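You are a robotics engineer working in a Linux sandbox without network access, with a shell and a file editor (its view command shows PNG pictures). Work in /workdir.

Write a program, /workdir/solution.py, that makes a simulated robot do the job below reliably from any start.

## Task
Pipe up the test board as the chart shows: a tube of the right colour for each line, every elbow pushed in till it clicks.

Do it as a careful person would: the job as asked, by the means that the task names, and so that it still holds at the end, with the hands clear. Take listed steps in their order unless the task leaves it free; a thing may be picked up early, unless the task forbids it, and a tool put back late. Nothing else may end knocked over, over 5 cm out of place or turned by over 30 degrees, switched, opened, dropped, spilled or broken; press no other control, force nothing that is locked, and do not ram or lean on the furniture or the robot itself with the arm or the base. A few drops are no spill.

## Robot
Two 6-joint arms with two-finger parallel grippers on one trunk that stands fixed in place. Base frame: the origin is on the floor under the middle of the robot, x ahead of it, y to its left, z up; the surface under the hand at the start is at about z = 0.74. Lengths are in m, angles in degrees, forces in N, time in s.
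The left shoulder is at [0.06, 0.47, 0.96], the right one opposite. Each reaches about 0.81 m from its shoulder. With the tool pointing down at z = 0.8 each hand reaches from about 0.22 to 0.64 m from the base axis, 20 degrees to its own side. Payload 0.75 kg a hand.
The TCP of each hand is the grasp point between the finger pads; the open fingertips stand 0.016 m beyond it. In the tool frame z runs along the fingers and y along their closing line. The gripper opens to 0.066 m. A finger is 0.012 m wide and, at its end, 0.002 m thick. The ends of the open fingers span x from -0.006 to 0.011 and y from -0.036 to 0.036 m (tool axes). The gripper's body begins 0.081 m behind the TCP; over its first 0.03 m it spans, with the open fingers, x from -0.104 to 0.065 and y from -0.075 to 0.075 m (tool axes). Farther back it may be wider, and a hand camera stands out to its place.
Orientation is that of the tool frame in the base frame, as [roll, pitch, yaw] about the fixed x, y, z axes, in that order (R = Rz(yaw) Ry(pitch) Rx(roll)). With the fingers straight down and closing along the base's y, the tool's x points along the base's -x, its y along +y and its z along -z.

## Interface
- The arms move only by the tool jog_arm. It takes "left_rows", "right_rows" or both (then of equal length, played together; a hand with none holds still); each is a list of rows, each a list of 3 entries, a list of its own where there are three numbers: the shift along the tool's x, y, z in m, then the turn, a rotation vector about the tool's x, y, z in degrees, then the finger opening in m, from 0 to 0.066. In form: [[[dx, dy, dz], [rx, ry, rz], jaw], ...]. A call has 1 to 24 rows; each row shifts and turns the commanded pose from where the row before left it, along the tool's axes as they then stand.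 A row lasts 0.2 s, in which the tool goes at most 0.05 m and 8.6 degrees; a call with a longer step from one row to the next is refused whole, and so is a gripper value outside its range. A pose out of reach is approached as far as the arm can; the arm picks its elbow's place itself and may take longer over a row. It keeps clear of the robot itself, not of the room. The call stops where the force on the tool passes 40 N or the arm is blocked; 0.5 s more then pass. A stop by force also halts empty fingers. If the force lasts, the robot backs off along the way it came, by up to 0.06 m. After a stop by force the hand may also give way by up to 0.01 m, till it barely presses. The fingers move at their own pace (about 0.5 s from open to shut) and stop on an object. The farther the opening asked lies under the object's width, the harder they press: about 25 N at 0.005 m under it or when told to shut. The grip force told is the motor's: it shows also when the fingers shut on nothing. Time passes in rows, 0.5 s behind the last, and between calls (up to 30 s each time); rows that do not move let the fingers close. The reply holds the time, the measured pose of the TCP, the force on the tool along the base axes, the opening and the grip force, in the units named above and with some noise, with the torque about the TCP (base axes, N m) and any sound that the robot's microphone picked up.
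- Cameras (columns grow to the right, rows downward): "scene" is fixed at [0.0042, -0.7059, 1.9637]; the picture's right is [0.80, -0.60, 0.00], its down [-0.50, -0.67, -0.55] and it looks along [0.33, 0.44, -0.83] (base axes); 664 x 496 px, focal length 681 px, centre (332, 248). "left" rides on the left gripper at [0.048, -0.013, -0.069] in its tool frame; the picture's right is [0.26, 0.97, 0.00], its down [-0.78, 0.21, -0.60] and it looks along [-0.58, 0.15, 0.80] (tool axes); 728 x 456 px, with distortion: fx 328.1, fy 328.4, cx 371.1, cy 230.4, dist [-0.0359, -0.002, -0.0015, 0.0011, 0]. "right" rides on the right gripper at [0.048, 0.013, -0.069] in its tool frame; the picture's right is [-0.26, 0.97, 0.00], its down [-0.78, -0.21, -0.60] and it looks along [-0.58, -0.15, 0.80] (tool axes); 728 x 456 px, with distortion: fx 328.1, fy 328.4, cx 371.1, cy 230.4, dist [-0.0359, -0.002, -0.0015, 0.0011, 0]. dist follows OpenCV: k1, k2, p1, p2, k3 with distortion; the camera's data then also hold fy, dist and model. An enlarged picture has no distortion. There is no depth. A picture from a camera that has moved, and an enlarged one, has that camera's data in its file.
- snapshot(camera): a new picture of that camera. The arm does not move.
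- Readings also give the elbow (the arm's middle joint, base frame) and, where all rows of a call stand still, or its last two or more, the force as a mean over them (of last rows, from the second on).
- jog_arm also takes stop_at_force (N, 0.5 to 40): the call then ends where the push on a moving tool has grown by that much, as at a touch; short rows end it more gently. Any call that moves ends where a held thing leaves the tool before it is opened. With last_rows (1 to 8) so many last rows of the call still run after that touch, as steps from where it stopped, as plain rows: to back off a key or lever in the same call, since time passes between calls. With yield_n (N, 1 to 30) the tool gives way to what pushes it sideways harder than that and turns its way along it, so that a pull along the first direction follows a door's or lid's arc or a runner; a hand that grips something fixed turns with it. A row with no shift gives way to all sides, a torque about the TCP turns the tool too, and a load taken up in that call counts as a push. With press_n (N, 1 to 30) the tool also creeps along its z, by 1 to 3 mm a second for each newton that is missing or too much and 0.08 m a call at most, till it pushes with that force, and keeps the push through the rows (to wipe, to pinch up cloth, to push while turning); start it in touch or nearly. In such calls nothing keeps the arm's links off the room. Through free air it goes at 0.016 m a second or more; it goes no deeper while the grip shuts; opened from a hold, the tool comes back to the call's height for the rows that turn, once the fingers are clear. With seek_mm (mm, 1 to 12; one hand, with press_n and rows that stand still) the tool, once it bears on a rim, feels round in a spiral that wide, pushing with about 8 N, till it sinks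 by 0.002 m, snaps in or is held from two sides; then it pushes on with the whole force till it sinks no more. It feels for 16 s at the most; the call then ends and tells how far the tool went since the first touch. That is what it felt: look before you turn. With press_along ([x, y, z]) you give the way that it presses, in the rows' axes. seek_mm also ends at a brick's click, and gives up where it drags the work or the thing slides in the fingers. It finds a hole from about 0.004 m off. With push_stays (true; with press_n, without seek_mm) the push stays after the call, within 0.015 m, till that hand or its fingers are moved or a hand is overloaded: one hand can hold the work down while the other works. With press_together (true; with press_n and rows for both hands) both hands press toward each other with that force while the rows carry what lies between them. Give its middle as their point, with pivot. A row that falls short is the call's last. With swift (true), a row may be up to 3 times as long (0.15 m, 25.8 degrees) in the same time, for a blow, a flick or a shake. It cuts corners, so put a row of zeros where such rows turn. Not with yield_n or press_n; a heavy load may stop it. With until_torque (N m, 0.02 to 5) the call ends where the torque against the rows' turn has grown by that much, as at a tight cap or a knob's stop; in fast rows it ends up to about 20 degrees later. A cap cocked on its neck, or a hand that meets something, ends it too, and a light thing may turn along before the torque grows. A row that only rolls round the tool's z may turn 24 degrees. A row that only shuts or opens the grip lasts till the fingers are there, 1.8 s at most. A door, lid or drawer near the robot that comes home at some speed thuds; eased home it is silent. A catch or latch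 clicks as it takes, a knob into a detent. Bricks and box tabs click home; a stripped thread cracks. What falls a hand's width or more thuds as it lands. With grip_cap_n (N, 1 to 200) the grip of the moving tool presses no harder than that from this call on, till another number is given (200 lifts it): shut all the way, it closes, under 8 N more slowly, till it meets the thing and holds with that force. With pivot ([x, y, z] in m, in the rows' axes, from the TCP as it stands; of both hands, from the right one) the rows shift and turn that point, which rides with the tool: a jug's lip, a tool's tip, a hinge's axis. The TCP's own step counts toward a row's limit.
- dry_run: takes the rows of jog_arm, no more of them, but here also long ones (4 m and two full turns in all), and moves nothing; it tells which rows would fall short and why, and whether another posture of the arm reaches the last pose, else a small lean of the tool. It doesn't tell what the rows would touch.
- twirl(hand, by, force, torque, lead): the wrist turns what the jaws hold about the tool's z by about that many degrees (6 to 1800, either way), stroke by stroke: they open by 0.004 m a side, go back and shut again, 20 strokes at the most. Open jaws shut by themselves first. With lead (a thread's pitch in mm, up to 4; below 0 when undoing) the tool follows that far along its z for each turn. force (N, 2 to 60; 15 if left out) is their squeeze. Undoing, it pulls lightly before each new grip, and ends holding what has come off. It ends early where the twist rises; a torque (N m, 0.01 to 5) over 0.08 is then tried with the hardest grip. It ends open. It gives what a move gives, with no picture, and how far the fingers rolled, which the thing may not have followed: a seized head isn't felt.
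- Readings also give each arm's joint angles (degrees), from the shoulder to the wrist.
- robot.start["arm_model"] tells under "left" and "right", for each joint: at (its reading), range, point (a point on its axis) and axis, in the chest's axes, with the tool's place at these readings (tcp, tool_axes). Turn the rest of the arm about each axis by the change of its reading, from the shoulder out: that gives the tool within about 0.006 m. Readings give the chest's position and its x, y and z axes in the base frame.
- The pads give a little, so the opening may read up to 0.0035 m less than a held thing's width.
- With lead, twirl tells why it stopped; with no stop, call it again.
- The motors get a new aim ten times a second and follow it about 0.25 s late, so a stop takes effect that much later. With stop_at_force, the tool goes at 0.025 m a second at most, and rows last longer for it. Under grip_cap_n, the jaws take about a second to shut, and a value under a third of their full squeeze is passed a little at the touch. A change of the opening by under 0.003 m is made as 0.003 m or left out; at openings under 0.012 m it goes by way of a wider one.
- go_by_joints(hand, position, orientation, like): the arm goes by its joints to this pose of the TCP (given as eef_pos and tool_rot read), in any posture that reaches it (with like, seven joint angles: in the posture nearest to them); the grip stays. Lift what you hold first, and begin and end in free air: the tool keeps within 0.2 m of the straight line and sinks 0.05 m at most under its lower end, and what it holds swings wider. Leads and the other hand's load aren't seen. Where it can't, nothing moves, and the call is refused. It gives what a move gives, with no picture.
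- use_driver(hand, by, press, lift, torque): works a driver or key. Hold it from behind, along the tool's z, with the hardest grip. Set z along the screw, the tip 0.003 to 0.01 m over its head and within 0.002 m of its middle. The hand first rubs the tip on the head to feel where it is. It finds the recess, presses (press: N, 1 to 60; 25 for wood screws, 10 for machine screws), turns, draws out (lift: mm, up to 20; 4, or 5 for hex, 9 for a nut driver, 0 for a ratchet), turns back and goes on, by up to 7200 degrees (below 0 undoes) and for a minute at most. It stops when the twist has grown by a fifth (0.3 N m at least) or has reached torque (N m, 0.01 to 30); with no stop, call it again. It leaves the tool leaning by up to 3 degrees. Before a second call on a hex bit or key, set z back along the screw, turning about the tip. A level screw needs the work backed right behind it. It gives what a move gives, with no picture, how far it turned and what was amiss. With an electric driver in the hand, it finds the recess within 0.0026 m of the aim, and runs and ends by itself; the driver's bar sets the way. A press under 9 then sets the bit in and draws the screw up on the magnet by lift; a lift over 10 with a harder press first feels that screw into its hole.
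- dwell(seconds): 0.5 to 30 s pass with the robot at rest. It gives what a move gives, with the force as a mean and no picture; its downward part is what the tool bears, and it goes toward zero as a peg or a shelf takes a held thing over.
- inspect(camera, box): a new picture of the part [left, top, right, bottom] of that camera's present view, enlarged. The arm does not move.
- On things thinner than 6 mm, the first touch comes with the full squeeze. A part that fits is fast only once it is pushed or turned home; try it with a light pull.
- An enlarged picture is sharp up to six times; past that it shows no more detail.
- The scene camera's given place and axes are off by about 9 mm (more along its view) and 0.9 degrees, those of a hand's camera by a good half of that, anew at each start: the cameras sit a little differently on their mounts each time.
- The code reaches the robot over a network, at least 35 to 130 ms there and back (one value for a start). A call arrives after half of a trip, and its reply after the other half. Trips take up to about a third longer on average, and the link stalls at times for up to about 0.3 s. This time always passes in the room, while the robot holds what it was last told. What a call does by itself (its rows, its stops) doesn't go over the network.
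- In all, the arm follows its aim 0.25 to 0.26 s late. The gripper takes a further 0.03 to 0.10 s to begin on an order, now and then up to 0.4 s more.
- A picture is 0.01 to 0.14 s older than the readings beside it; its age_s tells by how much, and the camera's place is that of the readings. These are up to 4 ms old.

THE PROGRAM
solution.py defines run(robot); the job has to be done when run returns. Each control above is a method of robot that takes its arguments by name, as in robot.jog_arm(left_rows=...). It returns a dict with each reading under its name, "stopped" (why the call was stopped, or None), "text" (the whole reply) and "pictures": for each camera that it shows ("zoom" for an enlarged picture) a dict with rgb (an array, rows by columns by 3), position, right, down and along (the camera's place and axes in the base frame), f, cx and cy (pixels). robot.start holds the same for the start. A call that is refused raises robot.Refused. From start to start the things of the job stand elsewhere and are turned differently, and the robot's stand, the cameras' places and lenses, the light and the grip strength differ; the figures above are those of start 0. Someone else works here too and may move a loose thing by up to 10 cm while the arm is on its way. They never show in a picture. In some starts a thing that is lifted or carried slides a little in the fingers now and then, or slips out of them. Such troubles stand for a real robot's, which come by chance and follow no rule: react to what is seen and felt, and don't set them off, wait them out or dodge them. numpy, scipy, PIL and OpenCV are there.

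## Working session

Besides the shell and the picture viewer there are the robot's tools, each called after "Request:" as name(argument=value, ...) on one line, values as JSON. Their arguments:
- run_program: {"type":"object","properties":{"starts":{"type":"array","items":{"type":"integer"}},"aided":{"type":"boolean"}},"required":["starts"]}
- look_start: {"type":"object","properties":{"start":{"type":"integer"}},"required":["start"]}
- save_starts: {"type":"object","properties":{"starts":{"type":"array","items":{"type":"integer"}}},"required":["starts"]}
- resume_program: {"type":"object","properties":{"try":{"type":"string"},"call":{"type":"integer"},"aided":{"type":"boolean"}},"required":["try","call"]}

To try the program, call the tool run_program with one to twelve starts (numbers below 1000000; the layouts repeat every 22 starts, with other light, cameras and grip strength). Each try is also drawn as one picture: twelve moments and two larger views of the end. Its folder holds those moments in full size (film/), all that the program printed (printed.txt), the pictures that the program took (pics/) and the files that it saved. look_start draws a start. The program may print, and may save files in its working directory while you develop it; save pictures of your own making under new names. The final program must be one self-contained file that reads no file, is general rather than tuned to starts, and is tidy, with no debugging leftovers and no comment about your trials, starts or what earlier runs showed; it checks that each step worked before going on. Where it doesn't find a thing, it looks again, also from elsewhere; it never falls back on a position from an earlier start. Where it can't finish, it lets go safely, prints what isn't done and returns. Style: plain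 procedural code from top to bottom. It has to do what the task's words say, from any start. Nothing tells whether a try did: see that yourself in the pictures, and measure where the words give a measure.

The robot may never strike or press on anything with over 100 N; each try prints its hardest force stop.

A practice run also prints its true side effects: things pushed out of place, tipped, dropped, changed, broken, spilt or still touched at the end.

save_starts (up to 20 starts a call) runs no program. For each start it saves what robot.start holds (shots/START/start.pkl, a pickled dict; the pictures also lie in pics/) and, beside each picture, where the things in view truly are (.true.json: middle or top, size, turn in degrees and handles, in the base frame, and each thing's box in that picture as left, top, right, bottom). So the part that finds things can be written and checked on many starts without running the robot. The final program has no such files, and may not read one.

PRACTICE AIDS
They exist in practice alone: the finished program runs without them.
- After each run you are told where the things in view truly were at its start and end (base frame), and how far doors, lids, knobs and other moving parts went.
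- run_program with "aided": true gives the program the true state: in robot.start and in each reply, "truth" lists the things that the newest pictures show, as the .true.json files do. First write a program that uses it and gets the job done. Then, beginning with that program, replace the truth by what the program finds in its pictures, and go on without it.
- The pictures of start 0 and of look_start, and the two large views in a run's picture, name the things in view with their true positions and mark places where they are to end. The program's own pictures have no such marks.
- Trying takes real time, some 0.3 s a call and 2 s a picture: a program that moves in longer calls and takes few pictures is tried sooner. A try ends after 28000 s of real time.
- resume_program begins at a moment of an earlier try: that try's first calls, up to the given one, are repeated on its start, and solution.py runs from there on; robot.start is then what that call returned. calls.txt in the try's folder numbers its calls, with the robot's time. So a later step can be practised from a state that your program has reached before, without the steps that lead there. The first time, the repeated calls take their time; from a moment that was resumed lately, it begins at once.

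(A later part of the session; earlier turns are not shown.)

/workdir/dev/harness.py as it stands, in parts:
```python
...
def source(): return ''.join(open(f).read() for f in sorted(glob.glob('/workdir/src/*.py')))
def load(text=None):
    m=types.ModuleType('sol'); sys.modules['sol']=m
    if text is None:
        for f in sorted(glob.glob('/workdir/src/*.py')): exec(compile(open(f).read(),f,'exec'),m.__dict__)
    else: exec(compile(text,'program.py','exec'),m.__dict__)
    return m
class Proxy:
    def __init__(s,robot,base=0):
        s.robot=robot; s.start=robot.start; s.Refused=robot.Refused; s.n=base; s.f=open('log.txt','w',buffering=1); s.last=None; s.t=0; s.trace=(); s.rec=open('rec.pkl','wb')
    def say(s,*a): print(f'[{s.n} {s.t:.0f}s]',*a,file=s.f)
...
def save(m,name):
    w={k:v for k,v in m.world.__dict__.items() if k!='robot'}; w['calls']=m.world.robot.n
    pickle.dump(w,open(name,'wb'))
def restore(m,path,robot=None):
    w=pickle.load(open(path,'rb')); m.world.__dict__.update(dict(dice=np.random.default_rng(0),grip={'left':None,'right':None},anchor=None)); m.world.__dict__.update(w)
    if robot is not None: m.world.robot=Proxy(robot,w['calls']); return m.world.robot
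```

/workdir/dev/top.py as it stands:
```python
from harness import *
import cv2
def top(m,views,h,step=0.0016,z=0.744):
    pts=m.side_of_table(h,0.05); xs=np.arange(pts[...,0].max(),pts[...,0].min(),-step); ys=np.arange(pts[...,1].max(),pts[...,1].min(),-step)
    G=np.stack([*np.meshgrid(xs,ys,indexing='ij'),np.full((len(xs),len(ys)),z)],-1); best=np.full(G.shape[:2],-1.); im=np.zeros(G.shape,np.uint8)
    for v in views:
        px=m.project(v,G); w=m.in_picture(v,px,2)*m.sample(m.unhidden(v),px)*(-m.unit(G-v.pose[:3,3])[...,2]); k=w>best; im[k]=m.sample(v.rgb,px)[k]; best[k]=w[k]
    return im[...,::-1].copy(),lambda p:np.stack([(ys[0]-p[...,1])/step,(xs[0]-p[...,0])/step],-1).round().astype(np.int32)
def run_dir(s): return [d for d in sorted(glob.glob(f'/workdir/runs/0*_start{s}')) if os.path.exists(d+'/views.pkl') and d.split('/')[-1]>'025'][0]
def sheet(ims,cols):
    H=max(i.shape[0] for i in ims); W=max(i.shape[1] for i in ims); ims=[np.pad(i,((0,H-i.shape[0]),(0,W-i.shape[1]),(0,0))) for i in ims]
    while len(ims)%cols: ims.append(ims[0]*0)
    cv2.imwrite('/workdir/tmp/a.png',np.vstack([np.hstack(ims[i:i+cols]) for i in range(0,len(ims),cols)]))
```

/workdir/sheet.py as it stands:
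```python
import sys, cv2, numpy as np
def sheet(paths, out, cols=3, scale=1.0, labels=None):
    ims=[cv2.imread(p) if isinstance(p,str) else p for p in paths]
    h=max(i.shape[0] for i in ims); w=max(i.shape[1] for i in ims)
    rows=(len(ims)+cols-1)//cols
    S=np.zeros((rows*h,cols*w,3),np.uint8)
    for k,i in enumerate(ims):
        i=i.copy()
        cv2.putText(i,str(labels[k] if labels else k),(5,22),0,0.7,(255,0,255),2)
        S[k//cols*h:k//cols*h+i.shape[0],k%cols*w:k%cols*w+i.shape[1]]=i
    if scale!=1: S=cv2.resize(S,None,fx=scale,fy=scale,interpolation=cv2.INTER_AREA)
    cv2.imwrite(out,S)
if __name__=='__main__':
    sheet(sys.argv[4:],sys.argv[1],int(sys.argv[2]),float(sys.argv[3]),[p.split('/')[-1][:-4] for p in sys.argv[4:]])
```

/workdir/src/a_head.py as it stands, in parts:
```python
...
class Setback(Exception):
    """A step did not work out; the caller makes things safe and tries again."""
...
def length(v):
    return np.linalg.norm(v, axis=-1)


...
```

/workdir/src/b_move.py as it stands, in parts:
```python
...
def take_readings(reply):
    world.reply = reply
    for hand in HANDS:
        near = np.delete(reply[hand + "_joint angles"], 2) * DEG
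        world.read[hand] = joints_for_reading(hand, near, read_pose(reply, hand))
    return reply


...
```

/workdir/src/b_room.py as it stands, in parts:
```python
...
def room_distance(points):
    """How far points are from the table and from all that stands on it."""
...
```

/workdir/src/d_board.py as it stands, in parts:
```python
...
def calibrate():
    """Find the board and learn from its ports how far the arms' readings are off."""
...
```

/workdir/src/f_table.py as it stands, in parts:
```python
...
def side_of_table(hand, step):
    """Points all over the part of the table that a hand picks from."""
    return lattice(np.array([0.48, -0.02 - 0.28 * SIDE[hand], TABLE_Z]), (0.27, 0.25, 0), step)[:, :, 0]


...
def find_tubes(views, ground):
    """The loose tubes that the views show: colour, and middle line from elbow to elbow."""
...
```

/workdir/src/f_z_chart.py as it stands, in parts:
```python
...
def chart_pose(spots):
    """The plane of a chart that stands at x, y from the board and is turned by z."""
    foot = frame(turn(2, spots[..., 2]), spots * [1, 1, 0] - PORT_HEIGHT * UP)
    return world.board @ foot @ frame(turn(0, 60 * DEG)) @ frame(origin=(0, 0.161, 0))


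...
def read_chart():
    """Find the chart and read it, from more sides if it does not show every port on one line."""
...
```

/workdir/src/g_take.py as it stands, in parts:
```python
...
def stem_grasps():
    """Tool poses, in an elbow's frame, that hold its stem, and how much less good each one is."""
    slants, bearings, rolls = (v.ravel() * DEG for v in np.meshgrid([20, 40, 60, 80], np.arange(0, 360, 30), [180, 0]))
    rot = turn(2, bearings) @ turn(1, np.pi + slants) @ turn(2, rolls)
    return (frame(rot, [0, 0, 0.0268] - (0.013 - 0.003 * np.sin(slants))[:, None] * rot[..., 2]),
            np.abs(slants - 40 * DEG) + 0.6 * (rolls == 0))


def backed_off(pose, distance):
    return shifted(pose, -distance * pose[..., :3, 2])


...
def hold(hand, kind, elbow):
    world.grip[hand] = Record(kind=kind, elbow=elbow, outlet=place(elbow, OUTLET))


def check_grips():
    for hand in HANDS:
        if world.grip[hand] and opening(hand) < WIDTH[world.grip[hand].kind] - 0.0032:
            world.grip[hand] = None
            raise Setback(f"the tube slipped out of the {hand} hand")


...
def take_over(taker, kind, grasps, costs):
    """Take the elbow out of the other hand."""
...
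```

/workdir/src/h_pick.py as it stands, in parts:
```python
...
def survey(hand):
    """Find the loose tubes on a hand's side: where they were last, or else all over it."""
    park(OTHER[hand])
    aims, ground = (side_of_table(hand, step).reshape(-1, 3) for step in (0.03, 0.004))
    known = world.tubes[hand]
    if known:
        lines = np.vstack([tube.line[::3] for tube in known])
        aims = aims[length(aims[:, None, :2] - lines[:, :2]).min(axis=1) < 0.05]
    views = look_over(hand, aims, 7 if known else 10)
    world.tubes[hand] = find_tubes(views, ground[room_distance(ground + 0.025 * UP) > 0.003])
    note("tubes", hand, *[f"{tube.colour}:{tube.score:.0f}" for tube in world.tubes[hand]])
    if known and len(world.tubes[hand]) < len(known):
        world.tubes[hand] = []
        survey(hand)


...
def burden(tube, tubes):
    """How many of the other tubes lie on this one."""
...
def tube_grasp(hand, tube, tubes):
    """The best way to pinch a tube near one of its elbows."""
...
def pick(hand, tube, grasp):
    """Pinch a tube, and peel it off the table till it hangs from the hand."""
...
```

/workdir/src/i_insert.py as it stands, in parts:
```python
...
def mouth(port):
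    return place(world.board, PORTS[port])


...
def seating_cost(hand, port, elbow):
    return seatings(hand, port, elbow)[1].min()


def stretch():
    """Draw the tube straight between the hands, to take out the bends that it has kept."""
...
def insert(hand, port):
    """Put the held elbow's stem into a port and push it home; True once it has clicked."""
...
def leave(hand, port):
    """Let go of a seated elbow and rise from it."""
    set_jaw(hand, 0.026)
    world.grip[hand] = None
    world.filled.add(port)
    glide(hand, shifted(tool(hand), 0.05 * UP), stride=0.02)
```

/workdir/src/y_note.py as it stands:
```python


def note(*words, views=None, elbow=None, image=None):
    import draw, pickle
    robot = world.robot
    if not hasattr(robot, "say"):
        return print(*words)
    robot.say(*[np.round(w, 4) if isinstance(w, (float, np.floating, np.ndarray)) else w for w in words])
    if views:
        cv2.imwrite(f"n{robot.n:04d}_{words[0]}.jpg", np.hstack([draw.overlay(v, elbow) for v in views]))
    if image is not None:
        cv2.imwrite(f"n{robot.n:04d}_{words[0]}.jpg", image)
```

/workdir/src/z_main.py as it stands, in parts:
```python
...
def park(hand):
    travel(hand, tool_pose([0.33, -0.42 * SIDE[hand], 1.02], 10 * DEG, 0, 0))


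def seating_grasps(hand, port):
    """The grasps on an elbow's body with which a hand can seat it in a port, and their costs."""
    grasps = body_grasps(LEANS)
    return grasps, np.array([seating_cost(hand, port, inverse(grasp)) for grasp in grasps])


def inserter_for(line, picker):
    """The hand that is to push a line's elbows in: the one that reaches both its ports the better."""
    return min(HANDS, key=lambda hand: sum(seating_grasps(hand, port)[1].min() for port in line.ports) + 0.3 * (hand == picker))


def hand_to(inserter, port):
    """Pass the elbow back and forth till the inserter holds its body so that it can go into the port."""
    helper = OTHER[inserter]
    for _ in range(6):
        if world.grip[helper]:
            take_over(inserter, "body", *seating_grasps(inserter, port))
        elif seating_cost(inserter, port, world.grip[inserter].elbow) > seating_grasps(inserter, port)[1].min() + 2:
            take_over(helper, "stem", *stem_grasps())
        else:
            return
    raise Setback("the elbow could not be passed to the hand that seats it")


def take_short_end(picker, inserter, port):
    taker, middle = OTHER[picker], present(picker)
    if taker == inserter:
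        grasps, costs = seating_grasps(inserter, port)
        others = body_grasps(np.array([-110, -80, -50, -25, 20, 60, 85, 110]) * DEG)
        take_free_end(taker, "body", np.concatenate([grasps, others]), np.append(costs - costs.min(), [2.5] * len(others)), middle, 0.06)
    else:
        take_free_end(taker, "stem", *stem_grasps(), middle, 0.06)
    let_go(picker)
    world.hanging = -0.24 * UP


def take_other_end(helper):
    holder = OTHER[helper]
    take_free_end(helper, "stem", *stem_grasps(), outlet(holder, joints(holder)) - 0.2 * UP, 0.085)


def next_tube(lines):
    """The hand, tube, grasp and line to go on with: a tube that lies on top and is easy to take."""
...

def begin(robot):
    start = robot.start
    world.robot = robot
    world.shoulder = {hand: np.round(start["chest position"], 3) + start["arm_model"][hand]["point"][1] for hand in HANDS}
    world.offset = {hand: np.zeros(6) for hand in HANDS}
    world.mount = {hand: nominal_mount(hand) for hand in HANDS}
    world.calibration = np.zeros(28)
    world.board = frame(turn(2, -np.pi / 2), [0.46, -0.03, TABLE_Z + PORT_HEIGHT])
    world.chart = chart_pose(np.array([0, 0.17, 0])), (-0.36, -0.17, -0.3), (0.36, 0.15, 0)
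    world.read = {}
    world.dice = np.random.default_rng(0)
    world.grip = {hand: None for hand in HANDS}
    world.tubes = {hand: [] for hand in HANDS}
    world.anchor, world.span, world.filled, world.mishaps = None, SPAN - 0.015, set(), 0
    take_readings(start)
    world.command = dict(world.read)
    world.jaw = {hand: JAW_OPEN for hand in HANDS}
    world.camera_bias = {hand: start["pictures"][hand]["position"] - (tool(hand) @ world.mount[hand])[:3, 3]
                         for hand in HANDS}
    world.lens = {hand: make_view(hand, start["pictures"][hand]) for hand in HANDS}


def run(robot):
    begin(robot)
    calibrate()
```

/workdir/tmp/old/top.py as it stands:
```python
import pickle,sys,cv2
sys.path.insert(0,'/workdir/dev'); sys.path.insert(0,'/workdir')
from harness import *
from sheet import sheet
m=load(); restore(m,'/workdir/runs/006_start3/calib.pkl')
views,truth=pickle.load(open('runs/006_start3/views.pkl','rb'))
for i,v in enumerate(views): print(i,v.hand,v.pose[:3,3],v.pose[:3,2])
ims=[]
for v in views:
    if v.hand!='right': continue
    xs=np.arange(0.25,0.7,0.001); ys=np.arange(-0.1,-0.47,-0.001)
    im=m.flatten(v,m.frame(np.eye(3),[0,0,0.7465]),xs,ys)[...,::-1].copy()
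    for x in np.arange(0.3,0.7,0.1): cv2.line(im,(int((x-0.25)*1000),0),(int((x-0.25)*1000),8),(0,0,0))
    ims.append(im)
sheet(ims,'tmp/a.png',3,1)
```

```bash
cd /workdir && python3 - <<'EOF'
s=open('src/z_main.py').read()
a=s.index('def hand_to'); b=s.index('def take_short_end')
s=s[:a]+s[b:]
a=s.index('def begin')
s=s[:a]+'''def fetch_tube():
    """Choose the next tube and its line, and pick it up."""
    for hand in HANDS:
        if hand in world.unsure:
            survey(hand)
            world.unsure.discard(hand)
    hand, tube, grasp, line = next_tube(world.lines)
    if hand != world.last_survey:
        world.unsure.add(hand)
        return
    line.inserter = inserter_for(line, hand)
    line.ports.sort(key=lambda port: length(mouth(port)[:2] - [0.35, 0]))
    note("next", hand, line, grasp.cost, burden(tube, world.tubes[hand]))
    world.line, world.colour, world.last_survey = line, line.colour, None
    park(OTHER[hand])
    pick(hand, tube, grasp)
    world.tubes[hand].remove(tube)


def seat(line):
    """Seat the elbow that the inserter holds in the line's next port."""
    port = next(port for port in line.ports if port not in world.filled)
    if not insert(line.inserter, port):
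        raise Setback(f"the elbow did not click into port {port}")
    leave(line.inserter, port)
    if world.filled.issuperset(line.ports):
        world.lines.remove(line)
        world.anchor = None
    else:
        world.anchor = mouth(port) + (STEM_TIP[2] - SEATED) * UP


def next_step():
    """Do what comes next, going by what the hands hold."""
    check_grips()
    holders = [hand for hand in HANDS if world.grip[hand]]
    if not holders:
        return fetch_tube()
    line = world.line
    inserter, helper = line.inserter, OTHER[line.inserter]
    port = next(port for port in line.ports if port not in world.filled)
    if world.grip[holders[0]].kind == "tube":
        take_short_end(holders[0], inserter, port)
    elif len(holders) == 2:
        stretch()
        seat(line)
    elif holders == [helper]:
        take_over(inserter, "body", *seating_grasps(inserter, port))
    elif seating_cost(inserter, port, world.grip[inserter].elbow) > seating_grasps(inserter, port)[1].min() + 2:
        take_over(helper, "stem", *stem_grasps())
    elif world.anchor is None:
        take_other_end(helper)
    else:
        seat(line)


'''+s[a:]
s=s.replace("    take_readings(start)\n","    world.unsure, world.last_survey = set(HANDS), None\n    take_readings(start)\n")
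s=s[:s.index('def run(robot)')]+'''def work():
    while world.lines:
        checkpoint()
        next_step()


def run(robot):
    begin(robot)
    calibrate()
    world.lines = read_chart()
    work()
'''
open('src/z_main.py','w').write(s)
s=open('src/h_pick.py').read()
s=s.replace("""    note("tubes", hand""","""    world.last_survey = hand
    note("tubes", hand""")
open('src/h_pick.py','w').write(s)
s=open('src/y_note.py').read()
s+='''

def checkpoint():
    import harness, sys
    robot = world.robot
    if hasattr(robot, "say"):
        robot.say("== step", {h: g and g.kind for h, g in world.grip.items()}, "anchor" * (world.anchor is not None), len(world.filled))
        harness.save(sys.modules["sol"], f"cp{robot.n:04d}.pkl")
        if robot.stop():
            raise SystemError("dev stop")
'''
open('src/y_note.py','w').write(s)
s=open('dev/harness.py').read()
s=s.replace("s.trace=();","s.trace=(); s.stop=lambda:False;")
s+='''def drive(robot,cp=None,stop=None,after=None):
    """Run the parts from the start or from a checkpoint; the program text is kept in the try's folder."""
    open('program.py','w').write(source()); m=load(); t0=time.time()
    P=restore(m,cp,robot) if cp else Proxy(robot)
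    if stop: P.stop=lambda:stop(m.world,P)
    try:
        if cp: m.take_readings(robot.start); (after or (lambda m:m.work()))(m)
        else: m.run(P)
    except Exception as e:
        P.say(traceback.format_exc()); print('ended by',repr(e)[:200])
    save(m,'end.pkl'); print('filled',len(m.world.filled),'mishaps',m.world.mishaps,'calls',P.n,'real',round(time.time()-t0))
'''
open('dev/harness.py','w').write(s)
EOF
cat > solution.py <<'EOF'
import sys; sys.path.insert(0,'/workdir/dev')
from harness import *
def run(robot):
    drive(robot,stop=lambda w,P:len(w.filled)>=2)
EOF
cat > tmp/t.py <<'EOF'
from top import *
m=load(); globals().update({k:v for k,v in m.__dict__.items() if k not in('run','time') and not k.startswith('__')}); m.note=lambda *a,**k:None
world.filled=set(); world.mishaps=0
L=[Record(ports=p.split('-')) for p in '1-IN 2-P 3-G X-OUT AUX-C A-UP B-DOWN'.split()]
for s in range(20):
    restore(m,run_dir(s)+'/end.pkl'); world.chart=chart_pose(np.array([0.032,0.2,-0.04])),(-0.21,-0.17,-0.3),(0.225,0.15,0)
    print(s,world.board[:2,3].round(2),*['%s %.1f/%.1f'%('-'.join(l.ports),*[max(seating_grasps(h,p)[1].min() for p in l.ports) for h in HANDS]) for l in L[:4]])
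EOF
dev/py tmp/t.py
```

```text
0 [ 0.5  -0.09] 1-IN 0.3/0.6 2-P inf/0.3 3-G inf/0.4 X-OUT 0.5/0.3
1 [0.45 0.02] 1-IN 0.1/inf 2-P 0.2/0.9 3-G 0.1/0.9 X-OUT 0.3/0.4
2 [ 0.45 -0.03] 1-IN 0.2/0.7 2-P 0.4/0.4 3-G 0.2/0.4 X-OUT 0.3/0.3
3 [ 0.45 -0.03] 1-IN 0.3/0.9 2-P 0.5/0.4 3-G 0.2/0.4 X-OUT 0.3/0.3
4 [ 0.46 -0.04] 1-IN 0.3/0.8 2-P 0.4/0.3 3-G 0.3/0.4 X-OUT 0.3/0.3
5 [ 0.46 -0.04] 1-IN 0.3/0.8 2-P 0.5/0.3 3-G 0.3/0.4 X-OUT 0.3/0.3
6 [ 0.45 -0.03] 1-IN 0.3/0.8 2-P 0.5/0.3 3-G 0.3/0.4 X-OUT 0.3/0.3
7 [ 0.5  -0.09] 1-IN 0.3/0.6 2-P inf/0.3 3-G inf/0.4 X-OUT 0.4/0.3
8 [ 0.46 -0.04] 1-IN 0.3/0.6 2-P 0.5/0.3 3-G 0.3/0.3 X-OUT 0.2/0.3
9 [ 0.46 -0.04] 1-IN 0.3/0.8 2-P 0.4/0.4 3-G 0.3/0.4 X-OUT 0.2/0.3
10 [0.5  0.02] 1-IN 0.2/inf 2-P 0.4/inf 3-G 0.3/inf X-OUT 0.3/0.9
11 [ 0.46 -0.03] 1-IN 0.2/1.0 2-P 0.4/0.3 3-G 0.2/0.4 X-OUT 0.3/0.3
12 [0.5  0.02] 1-IN 0.2/inf 2-P 0.4/inf 3-G 0.3/inf X-OUT 0.3/0.8
13 [ 0.46 -0.08] 1-IN 0.3/0.3 2-P inf/0.2 3-G 0.5/0.2 X-OUT 0.3/0.2
14 [0.51 0.02] 1-IN 0.2/inf 2-P 0.4/inf 3-G 0.3/inf X-OUT 0.3/1.0
15 [ 0.46 -0.03] 1-IN 0.2/0.9 2-P 0.4/0.3 3-G 0.2/0.4 X-OUT 0.3/0.3
16 [ 0.46 -0.03] 1-IN 0.3/0.8 2-P 0.5/0.3 3-G 0.3/0.4 X-OUT 0.3/0.3
17 [0.5  0.02] 1-IN 0.2/inf 2-P 0.4/inf 3-G 0.3/inf X-OUT 0.3/0.8
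18 [ 0.46 -0.04] 1-IN 0.3/0.8 2-P 0.5/0.3 3-G 0.3/0.4 X-OUT 0.2/0.3
19 [0.51 0.02] 1-IN 0.1/inf 2-P 0.4/inf 3-G 0.2/inf X-OUT 0.3/0.9
```

Request:
run_program(starts=[0,3], aided=true)

```text
start 0: the program ran to its end; ended at 178 s after 104 calls; force stops 0; side effects: none; picture: runs/027_start0/film.png
truly, at the start (base frame, m): blue air tube middle [0.59, 0.162, 0.755]; blue elbow middle [0.464, 0.187, 0.747], turned -103.0 degrees; blue elbow middle [0.702, 0.181, 0.747], turned 42.0 degrees; blue air tube middle [0.623, -0.318, 0.755]; blue elbow middle [0.51, -0.368, 0.746], turned -91.0 degrees; blue elbow middle [0.713, -0.34, 0.748], turned -103.0 degrees; blue air tube middle [0.485, 0.333, 0.743]; blue elbow middle [0.365, 0.323, 0.746], turned -82.0 degrees; blue elbow middle [0.588, 0.337, 0.747], turned -123.0 degrees; yellow air tube middle [0.415, 0.147, 0.751]; yellow elbow middle [0.34, 0.103, 0.751], turned -102.0 degrees; yellow elbow middle [0.541, 0.141, 0.746], turned 57.0 degrees; yellow air tube middle [0.535, -0.459, 0.744]; yellow elbow middle [0.409, -0.478, 0.747], turned -74.0 degrees; yellow elbow middle [0.586, -0.426, 0.746], turned -85.0 degrees; red air tube middle [0.641, 0.212, 0.753]
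truly, at the end (base frame, m): blue air tube middle [0.59, 0.162, 0.755]; blue elbow middle [0.464, 0.187, 0.747], turned -103.0 degrees; blue elbow middle [0.702, 0.181, 0.747], turned 42.0 degrees; blue air tube middle [0.623, -0.318, 0.755]; blue elbow middle [0.51, -0.368, 0.746], turned -91.0 degrees; blue elbow middle [0.713, -0.34, 0.748], turned -103.0 degrees; blue air tube middle [0.485, 0.333, 0.743]; blue elbow middle [0.365, 0.323, 0.746], turned -82.0 degrees; blue elbow middle [0.588, 0.337, 0.747], turned -123.0 degrees; yellow air tube middle [0.415, 0.147, 0.751]; yellow elbow middle [0.34, 0.103, 0.751], turned -102.0 degrees; yellow elbow middle [0.541, 0.141, 0.746], turned 57.0 degrees; yellow air tube middle [0.535, -0.459, 0.744]; yellow elbow middle [0.409, -0.478, 0.747], turned -74.0 degrees; yellow elbow middle [0.586, -0.426, 0.746], turned -85.0 degrees; red air tube middle [0.641, 0.212, 0.753]
ended by ValueError('operands could not be broadcast together with shapes (70,) (70,3) ')
filled 0 mishaps 0 calls 104 real 110

start 3: the program ran to its end; ended at 184 s after 104 calls; force stops 0; side effects: none; picture: runs/027_start3/film.png
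truly, at the start (base frame, m): blue air tube middle [0.366, 0.219, 0.754]; blue elbow middle [0.267, 0.232, 0.753], turned -97.0 degrees; blue elbow middle [0.495, 0.209, 0.746], turned 166.0 degrees; blue air tube middle [0.64, -0.257, 0.743]; blue elbow middle [0.588, -0.142, 0.746], turned -179.0 degrees; blue elbow middle [0.624, -0.33, 0.747], turned 141.0 degrees; blue air tube middle [0.632, 0.353, 0.747]; blue elbow middle [0.513, 0.352, 0.747], turned 127.0 degrees; blue elbow middle [0.675, 0.383, 0.748], turned 177.0 degrees; yellow air tube middle [0.391, 0.128, 0.744]; yellow elbow middle [0.284, 0.112, 0.746], turned -151.0 degrees; yellow elbow middle [0.491, 0.158, 0.746], turned -92.0 degrees; yellow air tube middle [0.402, -0.384, 0.755]; yellow elbow middle [0.353, -0.372, 0.746], turned 150.0 degrees; yellow elbow middle [0.525, -0.387, 0.746], turned -180.0 degrees; red air tube middle [0.462, 0.323, 0.751]
truly, at the end (base frame, m): blue air tube middle [0.366, 0.219, 0.754]; blue elbow middle [0.267, 0.232, 0.753], turned -97.0 degrees; blue elbow middle [0.495, 0.209, 0.746], turned 166.0 degrees; blue air tube middle [0.64, -0.257, 0.743]; blue elbow middle [0.588, -0.142, 0.746], turned -179.0 degrees; blue elbow middle [0.624, -0.33, 0.747], turned 141.0 degrees; blue air tube middle [0.632, 0.353, 0.747]; blue elbow middle [0.513, 0.352, 0.747], turned 127.0 degrees; blue elbow middle [0.675, 0.383, 0.748], turned 177.0 degrees; yellow air tube middle [0.391, 0.128, 0.744]; yellow elbow middle [0.284, 0.112, 0.746], turned -151.0 degrees; yellow elbow middle [0.491, 0.158, 0.746], turned -92.0 degrees; yellow air tube middle [0.402, -0.384, 0.755]; yellow elbow middle [0.353, -0.372, 0.746], turned 150.0 degrees; yellow elbow middle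 [0.525, -0.387, 0.746], turned -180.0 degrees; red air tube middle [0.462, 0.323, 0.751]
ended by ValueError('operands could not be broadcast together with shapes (70,) (70,3) ')
filled 0 mishaps 0 calls 104 real 113
```

```bash
cd /workdir && sed -i 's/    return shifted(pose, -distance \* pose\[..., :3, 2\])/    return shifted(pose, -np.asarray(distance)[..., None] * pose[..., :3, 2])/' src/g_take.py && cat > dev/res.sh <<'EOF'
#!/bin/bash
# res.sh RUN CALL [stop expression]: solution.py that goes on from a checkpoint
cat > /workdir/solution.py <<EOT
import sys; sys.path.insert(0,'/workdir/dev')
from harness import *
def run(robot):
    drive(robot,'/workdir/runs/$1/cp$(printf %04d $2).pkl',stop=lambda w,P:${3:-False})
EOT
EOF
chmod +x dev/res.sh; cat runs/027_start3/log.txt | cut -c1-200 | head -20; ls runs/027_start3; cat > tmp/t.py <<'EOF'
from top import *
m=load(); globals().update({k:v for k,v in m.__dict__.items() if k not in('run','time') and not k.startswith('__')}); m.note=lambda *a,**k:None
for s in range(20):
    d=run_dir(s); restore(m,d+'/end.pkl'); world.filled=set(); world.mishaps=0; world.chart=chart_pose(np.array([0.032,0.22,-0.04])),(-0.21,-0.17,-0.3),(0.225,0.15,0)
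    f=f'tmp/tubes{s}.pkl'
    if not os.path.exists(f):
        views,_=pickle.load(open(d+'/views.pkl','rb')); T={}
        for h in HANDS:
            g=side_of_table(h,0.004).reshape(-1,3); T[h]=find_tubes(views[h],g[room_distance(g+0.025*UP)>0.003])
        pickle.dump(T,open(f,'wb'))
    T=pickle.load(open(f,'rb')); t=time.time(); out=[]
    for h in HANDS:
        for tb in T[h]:
            g=tube_grasp(h,tb,T[h]); out.append(f'{tb.colour[0]}{burden(tb,T[h])}:{g.cost:.1f}@{getattr(g,"at",0)}'+('L' if getattr(g,'low',0) else ''))
        out.append('|')
    print(s,*out,round(time.time()-t,1))
EOF
T=500 dev/py tmp/t.py
```

```text
[57 101s] red [6.9] 4.8115 0.0
[57 101s] yellow [ 28.  118.4] 4.8115 0.0
[57 101s] green [12.8] 4.8115 0.0
[57 101s] blue [25.5 30.1 30.3] 4.8115 0.0
[57 101s] == step {'left': None, 'right': None}  0
[80 136s] tubes left red:2 yellow:2 blue:4 blue:4
[104 184s] tubes right yellow:4 green:3 blue:5
[104 184s] Traceback (most recent call last):
  File "/workdir/dev/harness.py", line 41, in drive
    else: m.run(P)
          ~~~~~^^^
  File "/workdir/src/z_main.py", line 140, in run
    work()
    ~~~~^^
  File "/workdir/src/z_main.py", line 133, in work
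    next_step()
    ~~~~~~~~~^^
  File "/workdir/src/z_main.py", line 88, in next_step
    return fetch_tube()
  File "/workdir/src/z_main.py", line 57, in fetch_tube
calls.txt
cp0057.pkl
end.pkl
film
film.png
log.txt
pics
printed.txt
program.py
rec.pkl
solution.py
0 r0:0.5@7 y0:0.6@8 b0:1.3@11 b0:1.0@8L | y0:0.8@7 g0:0.5@9 b0:1.0@7L | 1.4
1 r2:1.5@7 y1:1.2@7 b0:1.2@7 b0:1.4@12 | y1:1.1@8L g0:1.1@7L b1:1.0@7L | 1.6
2 r0:1.0@7 y0:0.6@7 b0:1.0@7 b0:0.3@7 | y0:0.6@7 g1:0.4@7 b0:0.5@8 | 1.7
3 r0:1.3@14 y0:1.7@10L b0:0.5@9 b1:2.6@5 | y0:0.7@7L g0:0.7@7 b0:4.4@5L | 1.6
4 r0:0.7@9 y0:1.3@11 b1:0.6@9 b0:0.6@8 | y0:0.9@7L g0:0.6@7 b0:0.4@7 | 1.5
5 r0:0.3@7 y0:2.6@18L b1:0.8@9 b0:1.2@10L | y1:1.1@9 g1:0.6@10 b0:1.5@12 | 1.6
6 r0:0.9@8 y0:2.8@20 b0:0.7@7 b1:3.3@20L | y0:1.3@8L g0:0.7@8 b0:1.3@7L | 1.5
7 r0:0.8@10 y0:2.6@15L b0:2.2@8L b1:2.7@16L | y0:0.3@7 g1:2.9@20 b0:0.7@7 | 1.4
8 r1:2.6@20 y0:1.2@8 b0:1.4@12 b0:0.7@7 | y0:0.8@7L g0:3.8@7L b0:1.9@9 | 1.5
9 r0:0.2@7 y0:1.0@9 b0:0.4@7 b1:2.1@15 | y0:0.2@7 g0:1.2@7L b0:1.0@7 | 1.8
10 r0:0.4@7 y0:1.0@12 b0:0.1@7 b0:1.5@6L | y1:0.5@7 g0:0.8@8 b0:1.5@10 | 1.5
11 r2:1.8@5 y0:0.9@11 b0:0.5@7 b1:0.9@11 | y0:1.3@7L g1:0.3@7 b0:0.5@7 | 1.9
12 r0:0.7@6 y0:0.6@7 b0:1.1@10 b0:2.7@17 | y1:0.5@8 g0:0.9@8 b0:1.4@14 | 2.0
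13 r0:0.3@7 y2:1.5@8L b0:0.7@9 b1:1.3@13 | y1:0.1@7 g0:0.5@7 b0:1.7@17 | 1.8
14 r1:1.2@7 y0:0.4@7 b0:0.5@7 b0:2.3@5 | y0:0.3@7 g1:3.7@19L b0:0.6@7 | 1.7
15 r0:1.4@6L y0:0.1@7 b2:0.9@5 b1:5.1@6L | y1:0.6@7 g0:4.0@6L b0:2.6@19 | 1.6
16 r0:0.5@7 y0:0.6@7 b1:1.1@10 b0:1.1@10 | y0:0.8@7L g0:1.3@12 b0:0.5@6 | 1.7
17 r0:0.1@7 y1:1.1@7 b1:1.0@7 b1:1.3@7L | y0:0.5@8 g0:0.2@7 b1:0.7@6 | 1.7
18 r1:1.7@9L y0:0.9@7L b0:3.2@21 b0:0.4@8 | y0:0.6@8 g1:2.3@16L b0:1.1@10 | 1.6
19 r0:0.8@9 y0:1.4@10 b0:0.3@7 b0:0.7@7L | y0:0.8@9 g1:0.9@7 b0:0.6@7 | 1.6
```

```bash
cd /workdir; wc -l src/*.py; cat solution.py; cat dev/harness.py; cat dev/res.sh; cat src/y_note.py
```

```text
  145 src/a_head.py
  135 src/b_move.py
  196 src/b_room.py
   87 src/c_camera.py
  151 src/d_board.py
  155 src/e_elbow.py
  144 src/f_table.py
   75 src/f_z_chart.py
  278 src/g_take.py
  135 src/h_pick.py
  141 src/i_insert.py
   22 src/y_note.py
  140 src/z_main.py
 1804 total
import sys; sys.path.insert(0,'/workdir/dev')
from harness import *
def run(robot):
    drive(robot,stop=lambda w,P:len(w.filled)>=2)
"""Dev helpers: load the parts into one module, log calls, keep checkpoints."""
import glob, pickle, sys, time, types, traceback, os, copy
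import numpy as np
np.set_printoptions(precision=4,suppress=True,linewidth=200)
def source(): return ''.join(open(f).read() for f in sorted(glob.glob('/workdir/src/*.py')))
def load(text=None):
    m=types.ModuleType('sol'); sys.modules['sol']=m
    if text is None:
        for f in sorted(glob.glob('/workdir/src/*.py')): exec(compile(open(f).read(),f,'exec'),m.__dict__)
    else: exec(compile(text,'program.py','exec'),m.__dict__)
    return m
class Proxy:
    def __init__(s,robot,base=0):
        s.robot=robot; s.start=robot.start; s.Refused=robot.Refused; s.n=base; s.f=open('log.txt','w',buffering=1); s.last=None; s.t=0; s.trace=(); s.stop=lambda:False; s.rec=open('rec.pkl','wb')
    def say(s,*a): print(f'[{s.n} {s.t:.0f}s]',*a,file=s.f)
    def __getattr__(s,name):
        def call(**kw):
            r=getattr(s.robot,name)(**kw); s.n+=1; s.last=r; s.t=r.get('t',s.t)
            extra={k:v for k,v in r.items() if k not in('text','pictures','truth','t','taken') and v is not None and not k.startswith(('left_','right_','chest')) and 'allow a turn' not in k and 'times; it has' not in k}
            if extra: s.say('   reply:',extra)
            if name=='jog_arm':
                m=sys.modules['sol']; pickle.dump(dict(n=s.n,kw=kw,r={k:v for k,v in r.items() if k not in('pictures','truth','text')},cmd=dict(m.world.command)),s.rec); s.rec.flush()
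            if s.trace and name not in('snapshot','inspect'):
                m=sys.modules['sol']
                for h in s.trace: s.say('  ',name,h,'pos',np.array(r[h+'_eef_pos']),'cmd',m.forward(h,m.world.command[h])[:3,3],'F',r[h+'_ft_force'],'M',r[h+'_moment'],'op',r[h+'_opening'],r[h+'_grasp_force'])
            return r
        return call
def save(m,name):
    w={k:v for k,v in m.world.__dict__.items() if k!='robot'}; w['calls']=m.world.robot.n
    pickle.dump(w,open(name,'wb'))
def restore(m,path,robot=None):
    w=pickle.load(open(path,'rb')); m.world.__dict__.update(dict(dice=np.random.default_rng(0),grip={'left':None,'right':None},anchor=None)); m.world.__dict__.update(w)
    if robot is not None: m.world.robot=Proxy(robot,w['calls']); return m.world.robot
def drive(robot,cp=None,stop=None,after=None):
    """Run the parts from the start or from a checkpoint; the program text is kept in the try's folder."""
    open('program.py','w').write(source()); m=load(); t0=time.time()
    P=restore(m,cp,robot) if cp else Proxy(robot)
    if stop: P.stop=lambda:stop(m.world,P)
    try:
        if cp: m.take_readings(robot.start); (after or (lambda m:m.work()))(m)
        else: m.run(P)
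    except Exception as e:
        P.say(traceback.format_exc()); print('ended by',repr(e)[:200])
    save(m,'end.pkl'); print('filled',len(m.world.filled),'mishaps',m.world.mishaps,'calls',P.n,'real',round(time.time()-t0))
#!/bin/bash
# res.sh RUN CALL [stop expression]: solution.py that goes on from a checkpoint
cat > /workdir/solution.py <<EOT
import sys; sys.path.insert(0,'/workdir/dev')
from harness import *
def run(robot):
    drive(robot,'/workdir/runs/$1/cp$(printf %04d $2).pkl',stop=lambda w,P:${3:-False})
EOT


def note(*words, views=None, elbow=None, image=None):
    import draw, pickle
    robot = world.robot
    if not hasattr(robot, "say"):
        return print(*words)
    robot.say(*[np.round(w, 4) if isinstance(w, (float, np.floating, np.ndarray)) else w for w in words])
    if views:
        cv2.imwrite(f"n{robot.n:04d}_{words[0]}.jpg", np.hstack([draw.overlay(v, elbow) for v in views]))
    if image is not None:
        cv2.imwrite(f"n{robot.n:04d}_{words[0]}.jpg", image)


def checkpoint():
    import harness, sys
    robot = world.robot
    if hasattr(robot, "say"):
        robot.say("== step", {h: g and g.kind for h, g in world.grip.items()}, "anchor" * (world.anchor is not None), len(world.filled))
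        harness.save(sys.modules["sol"], f"cp{robot.n:04d}.pkl")
        if robot.stop():
            raise SystemError("dev stop")
```

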